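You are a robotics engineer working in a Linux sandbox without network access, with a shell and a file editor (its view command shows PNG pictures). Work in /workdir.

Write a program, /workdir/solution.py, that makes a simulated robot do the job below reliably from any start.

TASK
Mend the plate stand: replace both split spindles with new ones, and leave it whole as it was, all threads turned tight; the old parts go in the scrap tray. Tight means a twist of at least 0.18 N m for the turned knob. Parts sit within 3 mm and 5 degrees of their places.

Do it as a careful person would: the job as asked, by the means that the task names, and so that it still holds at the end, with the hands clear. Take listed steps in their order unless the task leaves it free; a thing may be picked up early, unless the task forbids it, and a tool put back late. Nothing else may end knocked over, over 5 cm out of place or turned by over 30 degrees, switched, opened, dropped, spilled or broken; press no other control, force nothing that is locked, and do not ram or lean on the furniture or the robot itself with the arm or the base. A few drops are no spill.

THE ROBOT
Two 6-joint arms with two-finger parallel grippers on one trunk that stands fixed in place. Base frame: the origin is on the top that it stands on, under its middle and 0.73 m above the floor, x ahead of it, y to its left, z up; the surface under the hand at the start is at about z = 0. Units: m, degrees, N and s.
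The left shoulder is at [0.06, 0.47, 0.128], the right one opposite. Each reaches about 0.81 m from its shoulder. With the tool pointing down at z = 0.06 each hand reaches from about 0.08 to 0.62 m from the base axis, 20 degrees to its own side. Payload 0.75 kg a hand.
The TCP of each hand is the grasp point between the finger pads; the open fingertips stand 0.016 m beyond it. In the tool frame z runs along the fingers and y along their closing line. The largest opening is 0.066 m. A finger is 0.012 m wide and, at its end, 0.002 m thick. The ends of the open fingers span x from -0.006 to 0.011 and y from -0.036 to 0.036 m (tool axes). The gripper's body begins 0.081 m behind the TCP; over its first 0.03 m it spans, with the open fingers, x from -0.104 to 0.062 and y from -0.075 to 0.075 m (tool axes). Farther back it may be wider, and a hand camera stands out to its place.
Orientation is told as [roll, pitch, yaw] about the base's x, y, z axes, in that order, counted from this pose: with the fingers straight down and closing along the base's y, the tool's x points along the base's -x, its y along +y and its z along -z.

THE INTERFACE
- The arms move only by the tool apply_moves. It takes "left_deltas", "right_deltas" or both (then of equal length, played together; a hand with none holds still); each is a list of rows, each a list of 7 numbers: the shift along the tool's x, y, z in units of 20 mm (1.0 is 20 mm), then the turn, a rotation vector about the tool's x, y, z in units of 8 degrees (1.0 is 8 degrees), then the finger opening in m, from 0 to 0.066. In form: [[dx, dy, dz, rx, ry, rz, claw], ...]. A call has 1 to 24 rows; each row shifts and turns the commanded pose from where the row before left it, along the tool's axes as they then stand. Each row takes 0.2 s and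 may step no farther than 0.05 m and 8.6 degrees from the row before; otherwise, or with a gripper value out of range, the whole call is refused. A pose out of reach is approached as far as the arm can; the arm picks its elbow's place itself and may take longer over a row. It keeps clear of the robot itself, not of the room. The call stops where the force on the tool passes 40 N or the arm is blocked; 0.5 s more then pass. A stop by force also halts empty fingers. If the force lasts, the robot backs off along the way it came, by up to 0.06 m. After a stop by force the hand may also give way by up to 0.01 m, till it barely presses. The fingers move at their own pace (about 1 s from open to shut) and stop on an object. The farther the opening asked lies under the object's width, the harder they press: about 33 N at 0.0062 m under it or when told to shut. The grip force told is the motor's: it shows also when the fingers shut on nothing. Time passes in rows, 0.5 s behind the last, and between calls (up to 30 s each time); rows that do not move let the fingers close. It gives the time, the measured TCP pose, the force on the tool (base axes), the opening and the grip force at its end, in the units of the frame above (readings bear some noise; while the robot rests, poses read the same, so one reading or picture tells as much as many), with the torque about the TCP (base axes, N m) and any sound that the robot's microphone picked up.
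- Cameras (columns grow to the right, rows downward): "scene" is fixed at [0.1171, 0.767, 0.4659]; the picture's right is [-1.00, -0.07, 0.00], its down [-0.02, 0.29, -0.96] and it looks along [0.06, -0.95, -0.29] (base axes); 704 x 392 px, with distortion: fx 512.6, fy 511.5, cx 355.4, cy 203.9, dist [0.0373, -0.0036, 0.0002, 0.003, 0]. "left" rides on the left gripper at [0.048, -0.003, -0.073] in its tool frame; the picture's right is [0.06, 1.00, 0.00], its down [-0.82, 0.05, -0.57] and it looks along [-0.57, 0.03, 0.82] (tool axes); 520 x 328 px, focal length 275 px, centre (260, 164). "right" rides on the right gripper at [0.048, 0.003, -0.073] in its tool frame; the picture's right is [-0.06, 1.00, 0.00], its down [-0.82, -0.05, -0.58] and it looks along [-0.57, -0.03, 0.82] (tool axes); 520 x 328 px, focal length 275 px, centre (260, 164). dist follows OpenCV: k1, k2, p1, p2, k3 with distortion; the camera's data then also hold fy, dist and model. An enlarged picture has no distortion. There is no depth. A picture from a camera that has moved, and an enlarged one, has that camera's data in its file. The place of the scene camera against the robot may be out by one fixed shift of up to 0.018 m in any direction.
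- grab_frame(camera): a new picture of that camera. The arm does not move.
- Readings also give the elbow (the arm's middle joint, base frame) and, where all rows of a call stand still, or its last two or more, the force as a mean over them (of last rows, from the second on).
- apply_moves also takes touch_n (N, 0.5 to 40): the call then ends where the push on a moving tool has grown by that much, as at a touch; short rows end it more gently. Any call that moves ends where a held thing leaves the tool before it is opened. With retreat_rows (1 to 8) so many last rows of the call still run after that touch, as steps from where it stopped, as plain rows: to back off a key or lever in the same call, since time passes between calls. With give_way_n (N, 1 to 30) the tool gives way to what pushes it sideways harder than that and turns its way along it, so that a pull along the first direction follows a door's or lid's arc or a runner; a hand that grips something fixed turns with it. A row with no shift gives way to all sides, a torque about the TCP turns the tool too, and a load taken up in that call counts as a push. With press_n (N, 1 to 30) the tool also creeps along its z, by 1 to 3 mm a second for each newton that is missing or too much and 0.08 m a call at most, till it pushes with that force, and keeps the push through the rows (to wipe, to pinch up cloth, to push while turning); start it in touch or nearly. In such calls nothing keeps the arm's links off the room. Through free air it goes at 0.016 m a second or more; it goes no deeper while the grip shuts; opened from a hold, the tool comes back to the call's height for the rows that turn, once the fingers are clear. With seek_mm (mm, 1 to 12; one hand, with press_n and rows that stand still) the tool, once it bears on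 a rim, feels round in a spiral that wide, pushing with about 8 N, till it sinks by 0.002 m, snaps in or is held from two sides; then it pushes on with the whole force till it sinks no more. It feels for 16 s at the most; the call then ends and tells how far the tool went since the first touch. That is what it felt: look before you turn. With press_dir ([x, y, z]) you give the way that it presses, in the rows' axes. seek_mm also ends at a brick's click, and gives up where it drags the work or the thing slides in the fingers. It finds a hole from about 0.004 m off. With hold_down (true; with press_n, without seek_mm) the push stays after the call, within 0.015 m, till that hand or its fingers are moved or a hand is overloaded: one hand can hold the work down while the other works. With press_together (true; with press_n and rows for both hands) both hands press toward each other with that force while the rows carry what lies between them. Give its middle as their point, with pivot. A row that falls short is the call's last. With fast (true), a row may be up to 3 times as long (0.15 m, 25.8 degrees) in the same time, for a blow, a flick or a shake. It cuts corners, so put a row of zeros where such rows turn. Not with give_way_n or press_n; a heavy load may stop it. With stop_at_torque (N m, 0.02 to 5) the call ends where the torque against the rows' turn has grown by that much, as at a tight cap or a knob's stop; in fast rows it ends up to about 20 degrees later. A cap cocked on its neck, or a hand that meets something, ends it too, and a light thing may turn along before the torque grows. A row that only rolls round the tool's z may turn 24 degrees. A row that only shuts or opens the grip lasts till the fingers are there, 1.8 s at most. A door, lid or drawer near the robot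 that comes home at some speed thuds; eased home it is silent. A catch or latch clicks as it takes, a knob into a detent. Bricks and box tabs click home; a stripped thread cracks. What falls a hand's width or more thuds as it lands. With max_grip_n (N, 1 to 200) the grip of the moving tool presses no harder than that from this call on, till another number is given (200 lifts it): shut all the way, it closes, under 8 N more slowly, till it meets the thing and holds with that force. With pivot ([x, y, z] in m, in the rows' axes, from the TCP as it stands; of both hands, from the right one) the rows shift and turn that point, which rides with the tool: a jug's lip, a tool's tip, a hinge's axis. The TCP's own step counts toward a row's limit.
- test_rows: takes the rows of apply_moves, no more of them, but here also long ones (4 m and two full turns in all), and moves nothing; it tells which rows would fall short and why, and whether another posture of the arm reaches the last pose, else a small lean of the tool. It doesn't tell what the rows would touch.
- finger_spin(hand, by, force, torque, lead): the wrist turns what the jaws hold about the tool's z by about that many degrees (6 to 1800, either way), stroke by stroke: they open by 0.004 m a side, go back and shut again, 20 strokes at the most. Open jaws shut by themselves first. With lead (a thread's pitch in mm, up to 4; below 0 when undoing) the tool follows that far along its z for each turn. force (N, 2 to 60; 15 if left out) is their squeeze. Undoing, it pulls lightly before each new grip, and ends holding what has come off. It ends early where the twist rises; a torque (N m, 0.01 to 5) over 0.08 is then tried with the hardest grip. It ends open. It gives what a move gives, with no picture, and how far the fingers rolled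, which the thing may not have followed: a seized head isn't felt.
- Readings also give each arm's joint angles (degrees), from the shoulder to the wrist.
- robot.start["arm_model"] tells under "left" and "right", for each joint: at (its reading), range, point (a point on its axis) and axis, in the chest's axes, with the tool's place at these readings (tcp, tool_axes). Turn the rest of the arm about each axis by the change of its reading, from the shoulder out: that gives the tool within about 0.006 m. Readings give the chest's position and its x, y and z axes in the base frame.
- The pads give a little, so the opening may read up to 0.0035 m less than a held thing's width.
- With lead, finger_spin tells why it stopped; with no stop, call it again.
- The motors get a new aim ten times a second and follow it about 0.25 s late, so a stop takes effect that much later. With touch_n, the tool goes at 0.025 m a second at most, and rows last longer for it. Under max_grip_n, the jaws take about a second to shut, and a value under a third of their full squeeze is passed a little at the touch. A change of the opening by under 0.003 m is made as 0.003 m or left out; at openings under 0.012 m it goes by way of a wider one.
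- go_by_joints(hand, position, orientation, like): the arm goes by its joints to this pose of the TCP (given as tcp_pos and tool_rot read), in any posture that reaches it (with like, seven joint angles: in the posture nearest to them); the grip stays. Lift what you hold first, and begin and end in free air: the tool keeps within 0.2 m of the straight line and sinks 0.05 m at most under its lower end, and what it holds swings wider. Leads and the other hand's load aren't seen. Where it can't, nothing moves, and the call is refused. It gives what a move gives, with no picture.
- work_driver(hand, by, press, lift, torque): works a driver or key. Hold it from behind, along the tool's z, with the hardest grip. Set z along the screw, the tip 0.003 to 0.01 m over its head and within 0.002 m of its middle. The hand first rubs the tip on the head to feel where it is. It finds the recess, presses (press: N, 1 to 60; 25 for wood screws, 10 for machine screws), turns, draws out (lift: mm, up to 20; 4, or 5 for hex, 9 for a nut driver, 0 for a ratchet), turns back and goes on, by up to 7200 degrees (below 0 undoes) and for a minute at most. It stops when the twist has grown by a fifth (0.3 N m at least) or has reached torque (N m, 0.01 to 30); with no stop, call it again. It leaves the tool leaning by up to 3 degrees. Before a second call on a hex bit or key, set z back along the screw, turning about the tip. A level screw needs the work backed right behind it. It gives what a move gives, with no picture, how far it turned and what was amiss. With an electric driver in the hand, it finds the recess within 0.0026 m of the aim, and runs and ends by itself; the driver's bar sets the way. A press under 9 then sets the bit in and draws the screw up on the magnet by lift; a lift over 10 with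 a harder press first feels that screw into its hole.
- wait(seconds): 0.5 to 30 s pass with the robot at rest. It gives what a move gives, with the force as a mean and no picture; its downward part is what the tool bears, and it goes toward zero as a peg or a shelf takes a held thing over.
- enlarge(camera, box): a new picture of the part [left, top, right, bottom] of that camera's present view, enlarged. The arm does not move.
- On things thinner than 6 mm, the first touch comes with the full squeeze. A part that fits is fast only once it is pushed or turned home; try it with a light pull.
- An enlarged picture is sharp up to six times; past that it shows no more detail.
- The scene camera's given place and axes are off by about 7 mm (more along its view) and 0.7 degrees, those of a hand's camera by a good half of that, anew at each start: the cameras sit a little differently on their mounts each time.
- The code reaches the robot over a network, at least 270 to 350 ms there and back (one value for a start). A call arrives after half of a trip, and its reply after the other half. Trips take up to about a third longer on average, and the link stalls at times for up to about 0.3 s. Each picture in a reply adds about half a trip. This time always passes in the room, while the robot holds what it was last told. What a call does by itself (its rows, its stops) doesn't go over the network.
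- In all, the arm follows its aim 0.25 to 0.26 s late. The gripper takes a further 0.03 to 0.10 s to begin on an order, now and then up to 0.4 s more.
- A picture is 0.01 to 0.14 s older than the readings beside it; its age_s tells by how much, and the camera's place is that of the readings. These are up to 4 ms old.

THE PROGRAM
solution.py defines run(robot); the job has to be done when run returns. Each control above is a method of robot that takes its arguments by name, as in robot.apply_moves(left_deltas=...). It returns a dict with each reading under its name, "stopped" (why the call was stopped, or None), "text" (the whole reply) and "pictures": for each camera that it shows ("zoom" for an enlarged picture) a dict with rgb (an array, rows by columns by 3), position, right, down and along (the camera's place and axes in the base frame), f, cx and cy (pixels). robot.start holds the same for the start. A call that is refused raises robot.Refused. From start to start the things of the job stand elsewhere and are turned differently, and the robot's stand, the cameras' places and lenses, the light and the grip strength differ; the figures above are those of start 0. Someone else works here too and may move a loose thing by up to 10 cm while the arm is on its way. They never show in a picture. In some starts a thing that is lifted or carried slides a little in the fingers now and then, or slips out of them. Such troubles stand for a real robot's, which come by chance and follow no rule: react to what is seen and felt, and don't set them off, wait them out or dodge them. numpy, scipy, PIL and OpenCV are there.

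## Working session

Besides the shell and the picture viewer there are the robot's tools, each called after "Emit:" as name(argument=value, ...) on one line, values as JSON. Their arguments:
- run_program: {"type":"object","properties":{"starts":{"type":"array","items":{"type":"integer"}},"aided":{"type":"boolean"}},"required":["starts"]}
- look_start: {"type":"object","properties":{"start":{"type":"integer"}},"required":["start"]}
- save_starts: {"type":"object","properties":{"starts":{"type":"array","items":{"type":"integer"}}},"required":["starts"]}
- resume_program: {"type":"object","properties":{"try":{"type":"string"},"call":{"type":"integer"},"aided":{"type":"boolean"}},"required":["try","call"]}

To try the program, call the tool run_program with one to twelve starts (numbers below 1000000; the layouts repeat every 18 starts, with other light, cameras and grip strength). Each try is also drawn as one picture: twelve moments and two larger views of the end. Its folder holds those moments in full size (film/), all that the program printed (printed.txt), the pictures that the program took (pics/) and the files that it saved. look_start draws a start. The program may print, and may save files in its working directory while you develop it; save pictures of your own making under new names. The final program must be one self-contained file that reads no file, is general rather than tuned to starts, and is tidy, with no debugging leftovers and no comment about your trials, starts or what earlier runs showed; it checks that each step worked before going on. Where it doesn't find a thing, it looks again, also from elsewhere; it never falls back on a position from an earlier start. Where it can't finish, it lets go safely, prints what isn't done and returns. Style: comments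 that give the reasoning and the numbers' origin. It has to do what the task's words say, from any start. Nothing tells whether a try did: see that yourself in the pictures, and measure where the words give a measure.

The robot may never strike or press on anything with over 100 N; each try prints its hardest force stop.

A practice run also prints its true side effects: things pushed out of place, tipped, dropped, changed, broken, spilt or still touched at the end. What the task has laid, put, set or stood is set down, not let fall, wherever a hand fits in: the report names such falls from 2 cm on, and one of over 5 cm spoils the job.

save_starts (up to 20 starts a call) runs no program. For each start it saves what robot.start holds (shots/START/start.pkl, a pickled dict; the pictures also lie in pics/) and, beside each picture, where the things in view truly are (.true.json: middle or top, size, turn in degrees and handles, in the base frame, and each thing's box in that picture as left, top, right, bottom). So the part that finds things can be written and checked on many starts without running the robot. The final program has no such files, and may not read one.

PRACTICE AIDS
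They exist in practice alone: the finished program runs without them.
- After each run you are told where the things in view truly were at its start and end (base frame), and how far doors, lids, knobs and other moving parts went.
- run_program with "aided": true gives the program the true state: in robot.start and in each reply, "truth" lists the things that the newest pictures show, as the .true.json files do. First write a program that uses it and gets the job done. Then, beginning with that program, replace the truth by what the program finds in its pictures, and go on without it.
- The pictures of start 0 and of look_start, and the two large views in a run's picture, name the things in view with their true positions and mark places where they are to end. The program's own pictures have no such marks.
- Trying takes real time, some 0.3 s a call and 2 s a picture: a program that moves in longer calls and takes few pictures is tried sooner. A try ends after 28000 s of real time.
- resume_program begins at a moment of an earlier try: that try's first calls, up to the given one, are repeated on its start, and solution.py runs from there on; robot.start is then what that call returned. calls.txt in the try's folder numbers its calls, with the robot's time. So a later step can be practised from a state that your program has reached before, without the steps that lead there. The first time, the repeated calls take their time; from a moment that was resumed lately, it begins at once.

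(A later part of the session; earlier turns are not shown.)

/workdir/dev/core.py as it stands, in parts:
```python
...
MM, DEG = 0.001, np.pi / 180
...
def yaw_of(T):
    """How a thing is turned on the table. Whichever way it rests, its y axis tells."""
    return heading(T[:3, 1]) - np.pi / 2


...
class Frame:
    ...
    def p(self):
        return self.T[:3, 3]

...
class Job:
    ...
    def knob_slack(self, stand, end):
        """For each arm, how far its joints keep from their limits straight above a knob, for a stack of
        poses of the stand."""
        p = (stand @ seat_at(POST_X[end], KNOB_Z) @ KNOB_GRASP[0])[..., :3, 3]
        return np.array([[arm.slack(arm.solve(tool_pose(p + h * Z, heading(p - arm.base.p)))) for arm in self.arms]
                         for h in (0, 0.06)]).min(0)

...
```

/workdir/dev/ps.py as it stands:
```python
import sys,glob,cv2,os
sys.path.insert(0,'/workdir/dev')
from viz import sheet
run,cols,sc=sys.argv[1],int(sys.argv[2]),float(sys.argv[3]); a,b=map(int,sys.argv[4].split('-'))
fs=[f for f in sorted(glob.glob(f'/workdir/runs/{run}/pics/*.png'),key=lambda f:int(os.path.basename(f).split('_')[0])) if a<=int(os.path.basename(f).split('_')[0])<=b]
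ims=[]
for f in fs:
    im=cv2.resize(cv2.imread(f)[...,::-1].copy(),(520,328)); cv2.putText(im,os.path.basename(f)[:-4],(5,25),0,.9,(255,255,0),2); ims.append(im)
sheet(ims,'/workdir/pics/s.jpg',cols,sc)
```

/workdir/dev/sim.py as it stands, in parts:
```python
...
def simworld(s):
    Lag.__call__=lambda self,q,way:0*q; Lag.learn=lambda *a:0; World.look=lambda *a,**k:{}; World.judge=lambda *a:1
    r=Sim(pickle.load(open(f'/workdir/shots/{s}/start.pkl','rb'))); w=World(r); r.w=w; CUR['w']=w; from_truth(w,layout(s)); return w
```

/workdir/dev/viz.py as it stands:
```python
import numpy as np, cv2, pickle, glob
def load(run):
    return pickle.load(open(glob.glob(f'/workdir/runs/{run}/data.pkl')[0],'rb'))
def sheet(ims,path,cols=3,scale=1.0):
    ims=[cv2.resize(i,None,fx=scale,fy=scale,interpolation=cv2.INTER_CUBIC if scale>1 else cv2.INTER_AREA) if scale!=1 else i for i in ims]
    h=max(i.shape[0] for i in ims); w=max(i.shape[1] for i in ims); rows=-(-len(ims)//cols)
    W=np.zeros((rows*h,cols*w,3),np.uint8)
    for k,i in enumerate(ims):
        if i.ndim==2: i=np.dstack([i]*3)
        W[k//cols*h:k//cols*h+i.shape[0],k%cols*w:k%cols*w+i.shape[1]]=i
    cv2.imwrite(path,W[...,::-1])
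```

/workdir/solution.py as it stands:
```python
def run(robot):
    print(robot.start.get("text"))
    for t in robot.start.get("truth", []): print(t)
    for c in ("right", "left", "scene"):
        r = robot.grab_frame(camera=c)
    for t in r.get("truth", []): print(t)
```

Emit:
resume_program(try="055_start704", call=486, aided=true)

```text
start 704: the program ran to its end; ended at 904 s after 3 calls; force stops 0; side effects: plates rail is still touched; plates knob0 is still touched; picture: runs/056_start704/film.png
truly, at the start (base frame, m): plate stand middle [0.256, -0.042, 0.094], turned -100.0 degrees; top rail middle [0.212, -0.034, 0.166], turned -100.0 degrees; spindle middle [0.001, 0.142, 0.082], turned -81.0 degrees; spindle middle [0.216, -0.011, 0.096], turned -100.0 degrees; spindle middle [0.052, 0.149, 0.082], turned 19.0 degrees; spindle middle [0.2, -0.104, 0.096], turned -100.0 degrees; turned knob middle [0.232, 0.082, 0.193], turned -100.0 degrees; turned knob middle [0.192, -0.15, 0.193], turned -100.0 degrees; split spindle middle [0.224, 0.035, 0.096], turned -100.0 degrees; split spindle middle [0.208, -0.057, 0.096], turned -100.0 degrees; scrap tray top [0.16, -0.255, 0.004], turned -90.0 degrees; plate stand leaflet middle [0.485, -0.08, 0.133], turned -88.0 degrees; scrap tray middle [0.16, -0.255, 0.015], turned -90.0 degrees; spindle block middle [0.027, 0.145, 0.011], turned -81.0 degrees
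truly, at the end (base frame, m): plate stand middle [0.257, -0.04, 0.094], turned -99.0 degrees; top rail middle [0.212, -0.033, 0.166], turned -99.0 degrees; spindle middle [0.223, 0.036, 0.096], turned -99.0 degrees; spindle middle [0.215, -0.01, 0.096], turned -99.0 degrees; spindle middle [0.208, -0.056, 0.096], turned 94.0 degrees; spindle middle [0.201, -0.103, 0.096], turned -99.0 degrees; turned knob middle [0.231, 0.083, 0.199], turned 50.0 degrees; turned knob middle [0.309, -0.366, 0.017], turned -83.0 degrees; split spindle middle [0.157, -0.239, 0.011], turned -86.0 degrees; split spindle middle [0.157, -0.285, 0.011], turned 93.0 degrees; scrap tray top [0.16, -0.255, 0.004], turned -90.0 degrees; plate stand leaflet middle [0.485, -0.08, 0.133], turned -88.0 degrees; spindle block middle [0.028, 0.144, 0.011], turned -80.0 degrees; scrap tray middle [0.16, -0.255, 0.015], turned -90.0 degrees
.148], 'yaw': 93.0, 'tilt': 90, 'foot_top_z': [0.001, 0.02]}
{'name': 'scrap tray', 'top': [0.16, -0.255, 0.004], 'size': [0.079, 0.184], 'yaw': -90.0}
{'name': 'plate stand leaflet', 'centre': [0.485, -0.08, 0.133], 'size': [0.42, 0.193, 0.265], 'yaw': -88.0, 'tilt': 0, 'foot_top_z': [0.0, 0.265]}
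{'name': 'spindle block', 'centre': [0.028, 0.144, 0.011], 'size': [0.05, 0.1, 0.022], 'yaw': -80.0, 'tilt': 0, 'foot_top_z': [0.0, 0.022]}
{'name': 'scrap tray', 'centre': [0.16, -0.255, 0.015], 'size': [0.085, 0.19, 0.03], 'yaw': -90.0, 'tilt': 0, 'foot_top_z': [0.0, 0.03]}
{'name': 'plate stand', 'centre': [0.257, -0.04, 0.094], 'size': [0.28, 0.15, 0.188], 'yaw': -99.0, 'tilt': 0, 'foot_top_z': [0.0, 0.189]}
{'name': 'top rail', 'centre': [0.212, -0.033, 0.167], 'size': [0.27, 0.026, 0.02], 'yaw': -99.0, 'tilt': 0, 'foot_top_z': [0.156, 0.177]}
{'name': 'spindle', 'centre': [0.223, 0.036, 0.096], 'size': [0.013, 0.013, 0.148], 'yaw': -99.0, 'tilt': 0, 'foot_top_z': [0.022, 0.17]}
{'name': 'spindle', 'centre': [0.215, -0.01, 0.096], 'size': [0.013, 0.013, 0.148], 'yaw': -99.0, 'tilt': 0, 'foot_top_z': [0.022, 0.17]}
{'name': 'spindle', 'centre': [0.209, -0.056, 0.096], 'size': [0.013, 0.013, 0.148], 'yaw': 94.0, 'tilt': 0, 'foot_top_z': [0.022, 0.17]}
{'name': 'spindle', 'centre': [0.201, -0.103, 0.096], 'size': [0.013, 0.013, 0.148], 'yaw': -99.0, 'tilt': 0, 'foot_top_z': [0.022, 0.17]}
{'name': 'turned knob', 'centre': [0.231, 0.083, 0.199], 'size': [0.029, 0.029, 0.034], 'yaw': 50.0, 'tilt': 0, 'foot_top_z': [0.182, 0.216]}
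{'name': 'turned knob', 'centre': [0.309, -0.366, 0.017], 'size': [0.029, 0.029, 0.034], 'yaw': -83.0, 'tilt': 0, 'foot_top_z': [0.0, 0.034]}
{'name': 'split spindle', 'centre': [0.157, -0.239, 0.011], 'size': [0.013, 0.013, 0.148], 'yaw': -86.0, 'tilt': 90, 'foot_top_z': [0.002, 0.019]}
{'name': 'split spindle', 'centre': [0.157, -0.285, 0.011], 'size': [0.013, 0.013, 0.148], 'yaw': 93.0, 'tilt': 90, 'foot_top_z': [0.001, 0.02]}
{'name': 'scrap tray', 'top': [0.16, -0.255, 0.004], 'size': [0.079, 0.184], 'yaw': -90.0}
{'name': 'plate stand leaflet', 'centre': [0.485, -0.08, 0.133], 'size': [0.42, 0.193, 0.265], 'yaw': -88.0, 'tilt': 0, 'foot_top_z': [0.0, 0.265]}
{'name': 'spindle block', 'centre': [0.028, 0.144, 0.011], 'size': [0.05, 0.1, 0.022], 'yaw': -80.0, 'tilt': 0, 'foot_top_z': [0.0, 0.022]}
{'name': 'scrap tray', 'centre': [0.16, -0.255, 0.015], 'size': [0.085, 0.19, 0.03], 'yaw': -90.0, 'tilt': 0, 'foot_top_z': [0.0, 0.03]}
```

```bash
cd /workdir; head -c 2000 runs/056_start704/printed.txt; python3 dev/ps.py 056_start704 3 1.0 0-1000
```

```text
time_s: 902.8
left_tcp_pos: [0.2329, 0.0848, 0.1973]
left_tool_rot: [9.6, -17.1, -146.7]
left_ft_force: [0.0, 0.1, -0.7]
left_ft_torque: [0.1, -0.14, -0.1]
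left_finger_gap: 0.0248
left_grip_force: 33.5
left_joint angles: [58.1, 5.0, 0.0, 91.8, 17.3, 73.4, -90.8]
left_elbow: [0.1051, 0.397, 0.4221]
right_tcp_pos: [0.2938, -0.0258, 0.2469]
right_tool_rot: [-47.0, -32.6, 163.1]
right_ft_force: [2.6, 2.4, 2.7]
right_ft_torque: [-0.11, 0.09, 0.06]
right_finger_gap: 0.0661
right_grip_force: 0.1
right_joint angles: [47.3, 6.1, 0.0, 95.2, 54.3, 53.0, -125.5]
right_elbow: [0.1222, -0.403, 0.4201]
left joints allow a turn about the tool's z of: [80.0, -260.0]
chest position: [-0.0, 0.0001, 0.128]
chest axes: [[1.0, 0.0, 0.0], [0.0, 1.0, 0.0], [0.0, 0.0, 1.0]]
stopped in row 11 (left hand): the torque grew by the amount asked; the commanded pose is now the measured one
{'name': 'plate stand', 'centre': [0.257, -0.04, 0.094], 'size': [0.28, 0.15, 0.188], 'yaw': -99.0, 'tilt': 0, 'foot_top_z': [0.0, 0.189]}
{'name': 'top rail', 'centre': [0.212, -0.033, 0.167], 'size': [0.27, 0.026, 0.02], 'yaw': -99.0, 'tilt': 1, 'foot_top_z': [0.157, 0.177]}
{'name': 'spindle', 'centre': [0.223, 0.036, 0.096], 'size': [0.013, 0.013, 0.148], 'yaw': -99.0, 'tilt': 0, 'foot_top_z': [0.022, 0.17]}
{'name': 'spindle', 'centre': [0.216, -0.01, 0.096], 'size': [0.013, 0.013, 0.148], 'yaw': -99.0, 'tilt': 0, 'foot_top_z': [0.022, 0.17]}
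{'name': 'spindle', 'centre': [0.209, -0.057, 0.096], 'size': [0.013, 0.013, 0.148], 'yaw': 94.0, 'tilt': 0, 'foot_top_z': [0.022, 0.17]}
{'name': 'spindle', 'centre': [0.201, -0.103, 0.096], 'size': [0.013, 0.013, 0.148], 'yaw': -99.0, 'tilt': 0, 'foot_top_z': [0.022, 0.17]}
{'name': 'turned knob', 'centre': [0.231, 0.083, 0.199], 'size': [0.029, 0.029, 0.034], 'yaw': 50.0, 'tilt': 0, 'foot_top_z': [0.182, 0.216]}
{'name': 'turned knob', 'centre': [0.309, -0.366, 0.017], 'size': [0.029, 0.029, 0.034], 'yaw': -83.0, 'tilt': 0, 'foot_top_z': [0.0, 0.034]}
{'name': 'spli
```

View /workdir/pics/s.jpg

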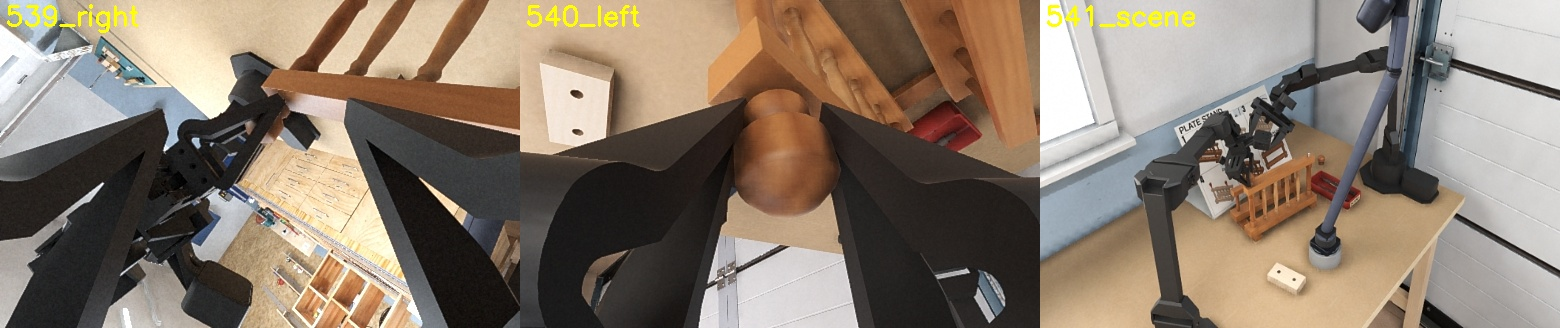

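```bash
cd /workdir; cp dev/shipped_055.py solution.py; cat dev/sim.py; cat dev/t14.py; cat dev/t61.py; cat dev/t76.py
```

```text
"""kinematic stand-in for the robot: checks planning and code paths only"""
from dv import *
class Sim:
    class Refused(Exception): pass
    def __init__(s,st):
        s.start=st; s.n=0; s.T={}; s.gap={}; s.w=None; s.strokes=0; s.tw=0; s.truth=None
        for h in('left','right'):
            s.T[h]=pose(st[h+'_tcp_pos'],Rotation.from_euler('xyz',st[h+'_tool_rot'],degrees=True).as_matrix()@DOWN); s.gap[h]=.066
    def apply_moves(s,**k):
        s.n+=1; stop=None; h='left' if 'left_deltas' in k else 'right'; a=s.w.arms[h=='right']
        for r in k[h+'_deltas']:
            r=np.array(r); assert np.linalg.norm(r[:3])*.02<=.05 and(np.linalg.norm(r[3:6])*8<=8.6 or(not r[:5].any() and abs(r[5])<=3)),r
            s.T[h]=s.T[h]@pose(r[:3]*.02,rot(r[3:6]*8*DEG)); s.gap[h]=r[6]
        if s.gap[h]<.005:
            p=apply(s.T[h],[0,0,.004])[None]; t=min(s.w.known,key=lambda t:t.distance(p)[0])
            s.gap[h]={'knob':.0275,'top rail':.025,'plate stand':.023}.get(t.name,.012)
        if 'stop_at_torque' in k:
            s.strokes+=1; s.tw=0
            if s.strokes%9==0: stop='torque'
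        else: s.tw=(s.tw+.03*(len(k[h+'_deltas'])==1))*(s.gap[h]<.03)
        out=dict(stopped=stop,text='')
        for h in s.T:
            out.update({h+'_tcp_pos':s.T[h][:3,3],h+'_tool_rot':Rotation.from_matrix(s.T[h][:3,:3]@DOWN).as_euler('xyz',degrees=True),h+'_finger_gap':s.gap[h],h+'_grip_force':30,h+'_ft_force':np.zeros(3),h+'_ft_torque':np.array([0,0,s.tw])})
        return out
def layout(s):
    truth=[]
    for s2 in(s,s+18):
        for c in('scene','left','right'): truth+=json.load(open(f'/workdir/shots/{s2}/pics/000_{c}.true.json'))['things']
    if os.path.exists('/workdir/dev/layouts.json'): truth+=json.load(open('/workdir/dev/layouts.json')).get(str(s),[])
    return truth
def simworld(s):
    Lag.__call__=lambda self,q,way:0*q; Lag.learn=lambda *a:0; World.look=lambda *a,**k:{}; World.judge=lambda *a:1
    r=Sim(pickle.load(open(f'/workdir/shots/{s}/start.pkl','rb'))); w=World(r); r.w=w; CUR['w']=w; from_truth(w,layout(s)); return w
from sim import *
import sys,resource
builtins.LOG=lambda *a:print('  ',np.array(a[1:])*[1000,1000,1,1000,1000]) if a[0] in('slide',) else print('\n   ',*a) if a[0] in('TROUBLE',) else print('v%.1f/%.1f'%(a[2],a[4]),end=' ') if a[0]=='vantage' else None
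for s in map(int,sys.argv[1:]):
    w=simworld(s); j=Job(w); t0=time.time(); print('layout',s); w.floor=0
    for t in w.loose: t.lost=None
    ap=j.approach
    def approach(arm,thing,g,gap):
        T=thing.T@g; print(f' {thing.name[:5]} {arm.name[0]} {angle(T[:3,2],-Z)/DEG:.0f} m{j.merit(arm,T[None],gap,[thing])[0]*1000:.0f}',end=';'); ap(arm,thing,g,gap)
    j.approach=approach; j.tray_cover=lambda:1
    w.overviews=9; j.holes=[0,2]
    for _,f,*a in j.steps():
        if f.__name__ in('check_found','find_split') or f.__name__=='insert' and not w.block.placed: continue
        try: j.persist(f,*a)
        except Trouble as e: print('\n   GAVE UP',f.__name__,e); break
    print('\n   calls',w.robot.n,'cpu %.0f'%(time.time()-t0),'rss',resource.getrusage(0).ru_maxrss//1000)
"""parts that have been moved by up to 10 cm: does the planner get them?"""
from sim import *
import sys,copy
builtins.LOG=lambda *a:None
def clone(w,j):
    st=w.robot.start; w.robot.start=None; w2,j2=pickle.loads(pickle.dumps((w,j))); w.robot.start=st; CUR['w']=w2; return w2,j2
rng=np.random.default_rng(int(sys.argv[1])); what=sys.argv[2]
for s in map(int,sys.argv[3:]):
    w=simworld(s); j=Job(w); t0=time.time(); w.floor=0; w.anchored={a.camera for a in w.arms}
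    for t in w.loose: t.lost=None
    w.overviews=9; j.holes=[0,2]
    j.unscrew(0); j.unscrew(1); j.put_aside(w.rail)
    print('layout',s,[np.round(t.middle[:2]*1000) for t in(*w.knobs,w.rail)],flush=True)
    for trial in range(6):
        w2,j2=clone(w,j); end=trial%2
        t=w2.rail if what=='rail' else w2.knobs[end]
        if what!='rail': w2.rail.put(w2.stand,seat_at(0,RAIL_Z),SEATED)
        while True:
            a,r=rng.uniform(0,7),rng.uniform(.06,.1); p=t.p[:2]+r*np.array([np.cos(a),np.sin(a)])
            T=flat(*p,rng.uniform(0,7))@t.rests[-1 if what=='lying' else 0] if what!='rail' else flat(*p,yaw_of(t.T)+rng.uniform(-.5,.5))
            if j2.elbow_room(t,T[None])[0]>.01 and p[0]>0: break
        t.put(None,T,SEATED); n=[0]; sd=j2.set_down
        def set_down(*a): n[0]+=1; sd(*a)
        j2.set_down=set_down; t0=time.time()
        try:
            goals=(w2.stand.T@seat_at(0,RAIL_Z))[None] if what=='rail' else spins(w2.stand.T@seat_at(POST_X[end],KNOB_Z))
            arm=j2.fetch(t,goals); res=f'ok{n[0]} {arm.name[0]}'+(f' {angle(t.local[:3,2],-Z)/DEG:.0f} {np.linalg.norm(t.local[:2,3])*1000:.0f}')
        except Trouble as e: res=f'FAIL {e} room {j2.elbow_room(t,T[None])[0]*1000:.0f}'
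        print('   ',np.round(p*1000),res,'%.0fs'%(time.time()-t0),end=';',flush=True)
    print()
import os; os.environ['OPENBLAS_NUM_THREADS']='1'
from sim import *
builtins.LOG=lambda *a:None
w=simworld(17); j=Job(w); w.floor=0; w.anchored={a.camera for a in w.arms}
for t in w.loose: t.lost=None
for a in w.arms: a.withdraw()
def setup(dx=0,dy=0):
    w.stand.put(None,flat(.217+dx,-.073+dy,-87*DEG),SEATED); w.rail.put(None,flat(.285+dx,-.359+dy,-88*DEG),SEATED)
    w.knobs[0].put(None,flat(.244+dx,.185+dy,0),SEATED); w.knobs[1].put(None,flat(.34+dx,-.376+dy,0),SEATED)
for dx,dy in((0,0),(-.006,0),(0,.006),(-.006,.006),(-.012,.006),(.006,0)):
    setup(dx,dy); G=(w.stand.T@seat_at(0,RAIL_Z))[None]
    for a in w.arms:
        h=RAIL_HOLDS; here=j.merit(a,w.rail.T@h.holds,h.gap,[w.rail]); there=j.merit(a,G@h.holds,h.gap,[w.rail])
        print(dx,dy,a.name,'here',(here>-1).sum(),'there',(there>-1).sum(),'both',np.flatnonzero((here>-1)&(there>-1)))
    print(j.choose(w.rail,w.rail.T,G)[0])
setup(); a=w.arms[1]; T=G@h.holds[:38]; print(np.c_[a.solve(T)/DEG,a.room(T,h.gap,ignore=[w.rail])*1000])
T=w.rail.T@h.holds[:38]; print(np.c_[a.solve(T)/DEG,a.room(T,h.gap,ignore=[w.rail])*1000,a.room(raised(T,.06),h.gap,ignore=[w.rail])*1000])
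```

```bash
cd /workdir; cat dev/live.py; cat dev/plain.py; cat dev/src/c_shapes.py
```

```text
from dv import *
_examine=World.examine
def examine(w,v):
    n=w.robot.n; t0=time.process_time()
    dump(f'v{n:04d}.gz',w,view=v,truth=w.robot.truth)
    _examine(w,v)
    cv2.imwrite(f'o{n:04d}.jpg',overlay(w,v,str(n))[...,::-1])
World.examine=examine
def report(w):
    out=[]
    for t in w.loose:
        name=NAMES[t.name][0]; c=[x for x in w.robot.alltruth.get(name,[])]
        if not t.placed: out.append(f'{t.name}: none'); continue
        if not c: out.append(f'{t.name}: no truth'); continue
        p=apply(t.T,(t.lo+t.hi)/2) if t is not w.leaflet else apply(t.T@inv(t.rests[0]),(0,.097,0))
        x=min(c,key=lambda x:np.linalg.norm(p[:2]-x['centre'][:2]))
        sym=1 if t in(w.stand,w.leaflet) else 2; dy=((sym*(heading(t.T[:3,0])/DEG-x['yaw'])+180)%360-180)/sym
        out.append(f"{t.name[-6:]}{'?' if t.lost else ''} {np.linalg.norm(p[:2]-x['centre'][:2])*1000:.0f}/{dy:.0f}")
    return ' | '.join(out)
def start(robot):
    w=World(Spy(robot)); CUR['w']=w; return w

_persist=Job.persist
def persist(j,step,*a):
    k=[(s[1],s[2:]) for s in j.steps()].index((step,a)); dump(f'step{k}.gz',j.world,job=j); t=j.world.robot.t
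    try: _persist(j,step,*a)
    except Exception as e:
        traceback.print_exc(limit=-4); dump('fail.gz',j.world,job=j); say('FAILED',k,step.__name__,repr(e)); raise
    LOG('DID',k,step.__name__,round(j.world.robot.t-t),report(j.world) if j.world.robot.truth else '')
Job.persist=persist
_back=Job.back_off
def back_off(j):
    import sys
    e=sys.exc_info()[1]; CUR.setdefault('troubles',[]).append(f'#{j.world.robot.n} {e}'); traceback.print_exc(limit=-3); _back(j)
Job.back_off=back_off
def finish(w): say(w.robot.n,'calls',round(w.robot.t),'s; cpu',round(time.process_time()),CUR.get('troubles',''))
def full(robot):
    quiet(); spy=Spy(robot); init=World.__init__
    def grab(w,r): CUR['w']=w; init(w,r)
    World.__init__=grab
    core.run(spy); finish(CUR['w'])
def cont(robot,run,first,last=99,hook=None):
    quiet(); w,more=resume(robot,run,f'step{first}'); j=more['job']
    if hook: hook(j)
    try:
        for s in j.steps()[first:last]: LOG('STEP',s[0]); j.persist(*s[1:])
    except Exception as e: pass
    j.leave(); finish(w)
def inject(plan):
    """practice only: plan = {step number: fraction of the carrying path at which the fingers open}"""
    play=Arm.play; travel=Arm.travel; pers=Job.persist
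    def persist(j,step,*a):
        CUR['k']=[(s[1],s[2:]) for s in j.steps()].index((step,a)); pers(j,step,*a)
    def trav(arm,T,*a,**k):
        if arm.held and CUR.get('k') in plan:
            f=plan.pop(CUR['k']); path=arm.legs(arm.route(arm.solve(T),.025),.03)
            arm.play(path[:max(1,int(f*len(path)))]); LOG('INJECT drop',arm.held.name,arm.held.middle*1000)
            arm.robot.apply_moves(**{arm.name+'_deltas':[[0]*6+[arm.gap+.012]]*3})
            arm.send([[0]*7]*3)
            LOG('still held?',arm.gap)
        travel(arm,T,*a,**k)
    Job.persist=persist; Arm.travel=trav
def number(): return int(os.getcwd().split('start')[-1])
def force_relay(steps):
    """practice only: at these steps the first pick of the knob from the table must use a tilted hold"""
    choose=Job.choose; seen={}
    def ch(j,thing,T,goals,liking=0):
        k=CUR.get('k')
        if k in steps and thing in j.world.knobs and np.linalg.norm(seen.setdefault(k,T[:3,3].copy())-T[:3,3])<.02:
            old=TURNING.liking.copy(); TURNING.liking[angle(TURNING.holds[:,:3,2],-Z)<steps[k]*DEG]=-2
            try: return choose(j,thing,T,goals,liking)
            finally: TURNING.liking[:]=old
        return choose(j,thing,T,goals,liking)
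    Job.choose=ch
def force_unlearn(steps):
    pers=Job.persist
    def persist(j,step,*a):
        if [(s[1],s[2:]) for s in j.steps()].index((step,a)) in steps: j.world.upsets=2
        pers(j,step,*a)
    Job.persist=persist
import os; os.environ['OPENBLAS_NUM_THREADS']='1'
import sys; print('numpy' in sys.modules); sys.path.insert(0,'/workdir/dev')
import live
def run(robot): live.full(robot)


# ------------------------------------------------------------------ shapes

# Colours as log(red / green), log(green / blue) and log(brightness), each less that of the table in
# the same picture, so that light and colour cast drop out. Means and spreads, measured in pictures.
TABLE, WOOD, DARK, PALE, RED, PAPER = range(6)
PAINTS = np.array([[(0, 0, -0.08), (0.03, 0.03, 0.28)], [(0.21, 0.15, -0.38), (0.06, 0.06, 0.38)],
                   [(0, -0.07, -0.95), (0.06, 0.08, 0.35)], [(-0.055, -0.095, 0.27), (0.025, 0.03, 0.17)],
                   [(0.65, -0.17, -0.75), (0.17, 0.06, 0.4)], [(-0.14, -0.2, 0.25), (0.04, 0.045, 0.3)],
                   [(0, -0.1, -0.4), (0.3, 0.3, 1)]], np.float32)           # the last is anything else


class Thing(Frame):
    """A rigid thing of boxes (two corners) and lathe-turned parts (x, y, profile of r and z), in mm.
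    If `edged` boxes are given, only their edges are looked for. It lies on the table in one of its `rests`."""

    def __init__(self, filter_, name, boxes=(), lathes=(), edged=None, rests=(np.eye(4),), paint=WOOD):
        super().__init__(filter_, None, np.eye(4), np.zeros(6))
        self.name, self.rests, self.paint = name, np.array(rests), paint
        self.placed = False             # whether there is a pose for it at all
        self.fallen = False
        self.lost = None                # while its pose is in doubt: the centre, reach and swing of the search
        self.boxes = np.array(boxes, float).reshape(-1, 2, 3) * MM
        self.lathes = [(np.array([x, y]) * MM, np.array(p, float) * MM) for x, y, p in lathes]
        hulls = [[[*(o - p[:, 0].max()), p[0, 1]], [*(o + p[:, 0].max()), p[-1, 1]]] for o, p in self.lathes]
        self.hulls = np.concatenate([self.boxes, np.reshape(hulls, (-1, 2, 3))])
        self.lo, self.hi = self.hulls[:, 0].min(0), self.hulls[:, 1].max(0)
        self.thin = np.median(self.hi - self.lo) < 0.015
        self.edged = self.boxes if edged is None else np.array(edged) * MM
        # Points well inside the thing: from any side, the picture has its paint there.
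        rng = np.random.default_rng(0)
        core = [a + (b - a) * rng.uniform(0.1, 0.9, (int(np.sort(b - a)[1:].prod()**0.3 * 125), 3))
                for a, b in self.edged]
        core += [(*o, z) for o, p in self.lathes for z in np.arange(p[0, 1] + 0.008, p[-1, 1] - 0.006, 0.012)]
        self.core = np.vstack(core)

    def lay(self, rest):
        """Take in that it lies on the table in that rest: its height and two tilts are known from that."""
        T, filter_ = self.T @ inv(rest), self.filter
        H = (adjoint(pose(-T[:3, 3])) @ self.jacobian())[2:5]
        gain = filter_.P @ H.T @ inv(H @ filter_.P @ H.T + 1e-9 * np.eye(3))
        filter_.correct(gain @ np.r_[-T[2, 3], np.cross(T[:3, 2], Z)[:2]])
        filter_.P = filter_.P - gain @ H @ filter_.P
        T = self.T @ inv(rest)
        self.local = flat(*T[:2, 3], yaw_of(T)) @ rest

    @property
    def middle(self):
        return apply(self.T, (self.lo + self.hi) / 2)

    def corners(self):
        return np.array(list(itertools.product(*zip(self.lo, self.hi))))

    def marks(self):
        """Its boxes' corners and its axes' ends in the world: the same set for poses that look the same."""
        return apply(self.T, [p for box in self.boxes for p in itertools.product(*box.T)]
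                     + [(*o, z) for o, profile in self.lathes for z in profile[[0, -1], 1]])

    def outline(self, eye, step):
        """Points on the edges that face `eye`, `step` rad apart, and their tangents, in the thing's frame."""
        ends = []
        for box, a, i, j in itertools.product(self.edged, range(3), (0, 1), (0, 1)):
            u, v = (a + 1) % 3, (a + 2) % 3
            if (eye[u] > box[i, u]) == i or (eye[v] > box[j, v]) == j:
                ends.append(box.copy()[None])
                ends[-1][..., u], ends[-1][..., v] = box[i, u], box[j, v]
        for o, profile in self.lathes:
            def on(k, a):
                r, z = profile[k, 0], profile[k, 1]
                return np.stack(np.broadcast_arrays(o[0] + r * np.cos(a + phi), o[1] + r * np.sin(a + phi), z), -1)

            rho, phi = np.hypot(*(eye[:2] - o)) + 1e-9, heading(eye[:2] - o)
            (r, z), (dr, dz) = profile[:-1].T, np.diff(profile, axis=0).T
            limit = dz * r + dr * (eye[2] - z)              # a cone shows where dz rho cos(a) passes this
            k = np.flatnonzero(abs(limit) < dz * rho)[:, None]
            ends += [on(k + [0, 1], side * np.arccos(limit[k] / dz[k] / rho)) for side in (-1, 1)]
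            shows = np.outer(dz * rho, np.cos((np.arange(48) + 0.5) * np.pi / 24)) > limit[:, None]
            k, a = np.nonzero((shows[1:] != shows[:-1]) & (dr[:-1] * dz[1:] > dz[:-1] * dr[1:])[:, None])
            ends.append(on(k[:, None] + 1, (a[:, None] + [0, 1]) * np.pi / 24))         # the convex rims
        a, b = np.concatenate(ends).swapaxes(0, 1)
        sweep = np.r_[0, np.cumsum(angle(a - eye, b - eye))]
        t, k = np.modf(np.interp(np.arange(step / 2, sweep[-1], step), sweep, np.arange(len(sweep))))
        k = k.astype(int)
        return a[k] + t[:, None] * (b - a)[k], unit(b - a)[k]

    def hides(self, eye, points, grow=-0.3 * MM):
        """Which of the points (own frame) the thing covers as seen from `eye`."""
        d = points - eye
        d[abs(d) < 1e-9] = 1e-9
        hidden = np.zeros(len(d), bool)

        def crosses(box, rays):
            t0, t1 = (box[0] - grow - eye) / rays, (box[1] + grow - eye) / rays
            enter, leave = np.minimum(t0, t1).max(1), np.maximum(t0, t1).min(1)
            return (enter < leave) & (enter < 1) & (leave > 0)

        for box in self.boxes:
            hidden |= crosses(box, d)
        for (o, profile), hull in zip(self.lathes, self.hulls[len(self.boxes):]):
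            near = np.flatnonzero(crosses(hull, d))
            e, rays = eye[:2] - o, d[near]
            levels = np.linspace(profile[0, 1] + 2e-4, profile[-1, 1] - 2e-4, 24)
            closest = -(rays[:, :2] @ e) / (rays[:, :2]**2).sum(1)
            t = np.clip(np.column_stack([closest, (levels - eye[2]) / rays[:, 2:]]), 0, 1)
            r = np.interp(eye[2] + t * rays[:, 2:], profile[:, 1], profile[:, 0], -1, -1)
            hidden[near] |= (np.hypot(e[0] + t * rays[:, :1], e[1] + t * rays[:, 1:2]) < r + grow).any(1)
        return hidden

    def distance(self, points, solid=False):
        """Distance of world points from the thing or, if `solid`, from the box around it; below zero inside."""
        p = apply(inv(self.T), points)[..., None, :]
        if solid:
            out = np.maximum(self.lo - p, p - self.hi)[..., 0, :]
            return np.linalg.norm(np.maximum(out, 0), axis=-1) + np.minimum(out.max(-1), 0)
        out, n = np.maximum(self.hulls[:, 0] - p, p - self.hulls[:, 1]), len(self.boxes)
        low, high = self.hulls[n:, 0, :2], self.hulls[n:, 1, :2]        # turned parts count as cylinders
        out[..., n:, 0] = np.linalg.norm(p[..., :2] - (low + high) / 2, axis=-1) - (high - low)[:, 0] / 2
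        out[..., n:, 1] = -1
        return (np.linalg.norm(np.maximum(out, 0), axis=-1) + np.minimum(out.max(-1), 0)).min(-1)

    def balls(self):
        """A row of balls (x, y, z, r) that stands for a slim thing when it is carried."""
        size = self.hi - self.lo
        r, axis = np.sort(size)[1] / 2, np.eye(3)[size.argmax()]
        steps = np.linspace(-1, 1, int(size.max() / r / 1.5) + 1) * (size.max() / 2 - r)
        return np.column_stack([(self.lo + self.hi) / 2 + np.outer(steps, axis), np.full(len(steps), r)])

    def footprint(self):
        """Points of the box around the thing that cover the table under it, as it usually rests."""
        counts = np.where(abs(self.rests[0][2, :3]) > 0.7, 1, (self.hi - self.lo) // 0.03 + 2).astype(int)
        return np.array(list(itertools.product(*map(np.linspace, self.lo, self.hi, counts))))


def lying(radius, middle, slope=0):
    """A round thing on its side, with the point `middle` mm up its axis over the origin."""
    return pose(np.array([-middle, 0, radius]) * MM, turn(1, np.pi / 2 - slope * DEG))


# Sizes in mm, measured from close pictures. The stand's x runs along it, y from front to back.
ROW_Y, POST_X, HOLE_X = -45, (-118, 118), (-70.5, -23.5, 23.5, 70.5)
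SEAT_Z, BASE_Z, RAIL_Z, KNOB_Z, STUD_Z = 22, 36, 156, 176, 188
POST = [(0, 36), (10.5, 36), (10.5, 52), (8, 57), (10.3, 63), (8.3, 71), (10, 96), (8.3, 121), (10.3, 129), (8, 135),
        (10.5, 140), (10.5, 156), (0, 156)]
STUD = [(0, 156), (3, 156), (3, 188), (0, 188)]
DOWEL = [(0, 36), (5.5, 36), (5.5, 101), (0, 101)]
STAND = dict(
    boxes=[[(-140, -65, 12), (140, -25, 36)], [(-140, 25, 12), (140, 65, 36)], [(-126, -75, 0), (-102.5, 75, 12)],
           [(102.5, -75, 0), (126, 75, 12)], [(-135, 33.4, 101), (135, 57, 115)]],
    lathes=[(x, ROW_Y, part) for x in POST_X for part in (POST, STUD)]
    + [(x, 45, DOWEL) for x in (-117.5, *HOLE_X, 117.5)])
RAIL = dict(boxes=[[(-135, -13, 0), (135, 13, 20)]])
KNOB = dict(lathes=[(0, 0, [(0, 0), (11, 0), (11, 4), (8.5, 8), (14.5, 14), (14.5, 26.3), (8, 33), (0, 35)])],
            rests=[np.eye(4), lying(14.5, 17)])
HALF_SPINDLE = [(0, 0), (3, 0), (4, 1.5), (4, 14), (6.5, 14), (6.5, 22), (4.8, 26), (6.2, 31), (5, 37), (6.5, 64)]
SPINDLE = dict(lathes=[(0, 0, HALF_SPINDLE + [(r, 148 - z) for r, z in HALF_SPINDLE[::-1]])], rests=[lying(6.5, 74)])
BLOCK = dict(boxes=[[(-25, -50, 0), (25, 50, 22)]], paint=PALE)
SPARE_PLACES = (0, -26, 8), (0, 26, 8)
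TRAY = dict(boxes=[[(-40.5, -94, 0), (40.5, 94, 4)], [(-40.5, -94, 0), (-37, 94, 32)], [(37, -94, 0), (40.5, 94, 32)],
                   [(-40.5, -94, 0), (40.5, -90, 32)], [(-40.5, 90, 0), (40.5, 94, 32)]],
            edged=[[(-40.5, -94, 0), (40.5, 94, 32)]], paint=RED)
# The leaflet is a board that leans back by 30 degrees; the box behind its face covers its prop and foot.
LEAFLET = dict(boxes=[[(-210, 0, 0), (210, 170, 302)]], edged=[[(-210, 0, 0), (210, 1, 302)]],
               rests=[pose(4 * MM * Z, turn(0, -30 * DEG))], paint=PAPER)
```

```bash
cd /workdir/dev; export OPENBLAS_NUM_THREADS=1; cat > t77.py <<'E'
from sim import *
builtins.LOG=lambda *a:None
for s in range(18):
    w=simworld(s); j=Job(w)
    print(s,np.round(w.stand.p[:2]*1000),round(yaw_of(w.stand.T)/DEG),[np.round(j.knob_slack(w.stand.T,e)/DEG,1) for e in(0,1)])
E
python3 t77.py; cat dv.py
```

```text
0 [367. -47.] -90 [array([ 15.1, -57.3]), array([-57.3,  24.7])]
1 [205. -39.] -61 [array([ -7. , -57.3]), array([-57.3,  14.5])]
2 [256. -42.] -100 [array([ 10.4, -57.3]), array([-57.3,   8.8])]
3 [179. -99.] -86 [array([-5.3, -5.8]), array([-57.3,   4.7])]
4 [358. -33.] -80 [array([ 17.1, -57.3]), array([-57.3,  23.5])]
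5 [266. 159.] -247 [array([  2.3, -57.3]), array([ 23.9, -57.3])]
6 [293. -34.] -78 [array([  9. , -57.3]), array([-57.3,  21. ])]
7 [311. -25.] -89 [array([ 14.9, -57.3]), array([-57.3,  19. ])]
8 [338. -38.] -81 [array([ 14.9, -57.3]), array([-57.3,  25. ])]
9 [219. -86.] -95 [array([  2.5, -57.3]), array([-57.3,   7.5])]
10 [295. -37.] -127 [array([ 16.4, -57.3]), array([-57.3,   5.8])]
11 [337. -37.] -118 [array([ 14.2, -57.3]), array([-57.3,  14. ])]
12 [209. -23.] -84 [array([  0.1, -57.3]), array([-57.3,   6.2])]
13 [240. -37.] -99 [array([  8.4, -57.3]), array([-57.3,   6.4])]
14 [246. -75.] -139 [array([  1.8, -57.3]), array([-57.3,  -2.6])]
15 [242. -32.] -121 [array([ 14.9, -57.3]), array([-57.3,  -0.6])]
16 [203. -75.] -93 [array([  0.3, -57.3]), array([-57.3,   4.7])]
17 [209. -77.] -82 [array([ -2.1, -57.3]), array([-57.3,  10.6])]
"""dev-only helpers"""
import builtins
import numpy as np
np.set_printoptions(precision=2,suppress=True,linewidth=200)
CUR={'w':None}
def LOG(*a):
    w=CUR['w']; print(f"#{w.robot.n if w else 0}",*[(round(x,3) if isinstance(x,float) else x) for x in a],flush=True)
builtins.LOG=LOG
def quiet():
    import sys
    sys.stdout=sys.stderr=open('log.txt','w',buffering=1)
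def say(*a):
    import sys
    print(*a); print(*a,file=sys.__stdout__,flush=True)
from core import *
import core
import pickle,time,glob,json,os,re,gzip,traceback
from viz import sheet
def draw(v,u,sc=2,col=(0,255,0),im=None):
    if im is None:
        im=cv2.resize(v.rgb,None,fx=sc,fy=sc,interpolation=cv2.INTER_CUBIC)
    for x in u: cv2.circle(im,tuple(np.round(((x+.5)*sc-.5)*4).astype(int).tolist()),3,col,-1,cv2.LINE_AA,2)
    return im
def tr(truth,name): return [t for t in truth if t['name']==name and 'centre' in t]
def TT(t): return flat(*t['centre'][:2],t['yaw']*DEG)
def from_truth(w,truth):
    for name,th in(('plate stand',w.stand),('spindle block',w.block),('scrap tray',w.tray),('plate stand leaflet',w.leaflet)):
        if tr(truth,name) and not th.placed:
            t=tr(truth,name)[0]; th.put(None,TT(t)@(pose((0,-.097,0))@th.rests[0] if th is w.leaflet else np.eye(4)),spread(1,.5)*ON_TABLE); th.placed=True; th.lost=None
class Spy:
    """logs the calls, counts them"""
    def __init__(s,robot,n=0): s.r=robot; s.n=n; s.start=robot.start; s.Refused=robot.Refused; s.loud=False; s.truth=robot.start.get('truth'); s.hist=[]; s.alltruth={}; s.note(); s.t=0
    def note(s):
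        for n in {t['name'] for t in s.truth or []}: s.alltruth[n]=tr(s.truth,n)
    def __getattr__(s,name):
        if name.startswith('__'): raise AttributeError(name)
        f=getattr(s.r,name)
        def g(**k):
            r=f(**k); s.n+=1; s.t=r.get('time_s',s.t)
            if r.get('truth'):
                s.truth=r['truth']; s.note()
                with open('truth.jsonl','a') as o: o.write(json.dumps([s.n,[(t['name'],t['centre'],t['yaw'],t['tilt']) for t in s.truth if 'centre' in t]])+'\n')
            extra=[l for l in r['text'].split('\n') if l and not any(l.startswith(x) for x in('stops so far','time_s','left_','right_','chest','left joints','right joints'))]
            if name not in('grab_frame','enlarge'):
                h=k.get('hand') or('left' if 'left_deltas' in k else 'right')
                if s.loud or r.get('stopped') or extra:
                    o={a:b for a,b in k.items() if 'deltas' not in a and a!='hand'}
                    print(f"   #{s.n} {r.get('time_s')} {h} {o or ''}",r.get(h+'_tcp_pos'),'F',r.get(h+'_ft_force'),r.get(h+'_ft_torque'),'gap',r.get(h+'_finger_gap'),r.get(h+'_grip_force'),extra or r.get('stopped') or '',flush=True)
            return r
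        return g
def dump(path,w,**more):
    r=w.robot; w.robot=None
    for a in w.arms: a.robot=None
    with gzip.open(path,'wb',1) as f: pickle.dump((w,r.n,more),f)
    w.robot=r
    for a in w.arms: a.robot=r
def load(path):
    with gzip.open(path,'rb') as f: return pickle.load(f)
def rundir(run): return glob.glob(f'/workdir/runs/{run}')[0]
def resume(robot,run,name):
    w,n,more=load(f'{rundir(run)}/{name}.gz'); w.robot=Spy(robot,n); CUR['w']=w
    for a in w.arms: a.robot=w.robot
    return w,more
def show(w,name):
    for t in tr(w.robot.truth,name): print('   truth',name,t['centre'],t['yaw'],t['tilt'],t['foot_top_z'])
NAMES={'plate stand':['plate stand'],'top rail':['top rail'],'knob':['turned knob'],'old spindle':['spindle','split spindle'],'new spindle':['spindle'],'spindle block':['spindle block'],'scrap tray':['scrap tray'],'leaflet':['plate stand leaflet']}
def off_truth(w,t):
    c=[x for n in NAMES[t.name] for x in tr(w.robot.truth or [],n)]
    if not c: return None,None
    x=min(c,key=lambda x:np.linalg.norm(t.middle-x['centre'])); return np.array(x['centre'])-t.middle,x
def overlay(w,v,tag,sc=None):
    th=w.known; sc=sc or(1.5 if v.size[0]<600 else 1.15)
    im=draw(v,v.edges(th,th)[1] if th else [],sc=sc); cv2.putText(im,tag,(5,20),0,.7,(255,255,0),2); return im

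def upgrade(w,v=None):
    """bring an old dump up to the present classes"""
    for t in w.things:
        if t.name=='spindle': t.name='old spindle'
        shape={'plate stand':STAND,'top rail':RAIL,'knob':KNOB,'old spindle':SPINDLE,'new spindle':SPINDLE,'spindle block':BLOCK,'scrap tray':TRAY,'leaflet':LEAFLET}[t.name]
        f=Thing(Filter(),t.name,**shape)
        if 'known' in t.__dict__: t.placed=t.__dict__.pop('known'); t.lost=None
        for k,x in f.__dict__.items():
            if k not in t.__dict__ or k in('rests','core','edged','boxes','hulls','lo','hi'): setattr(t,k,x)
    if not hasattr(w,'tally'):
        w.tally=np.zeros((4,2)); w.tables={}
        w.row[0].paint=w.row[2].paint=DARK
    if v is not None and not hasattr(v,'table'):
        v.table=v.table_colour(w.known,None)
    return w
Thing.fallen=False
_load=load
def load(path):
    w,n,m=_load(path)
    for t in w.things: t.thin=np.median(t.hi-t.lo)<.015
    return w,n,m
Arm.calibrated=True
```

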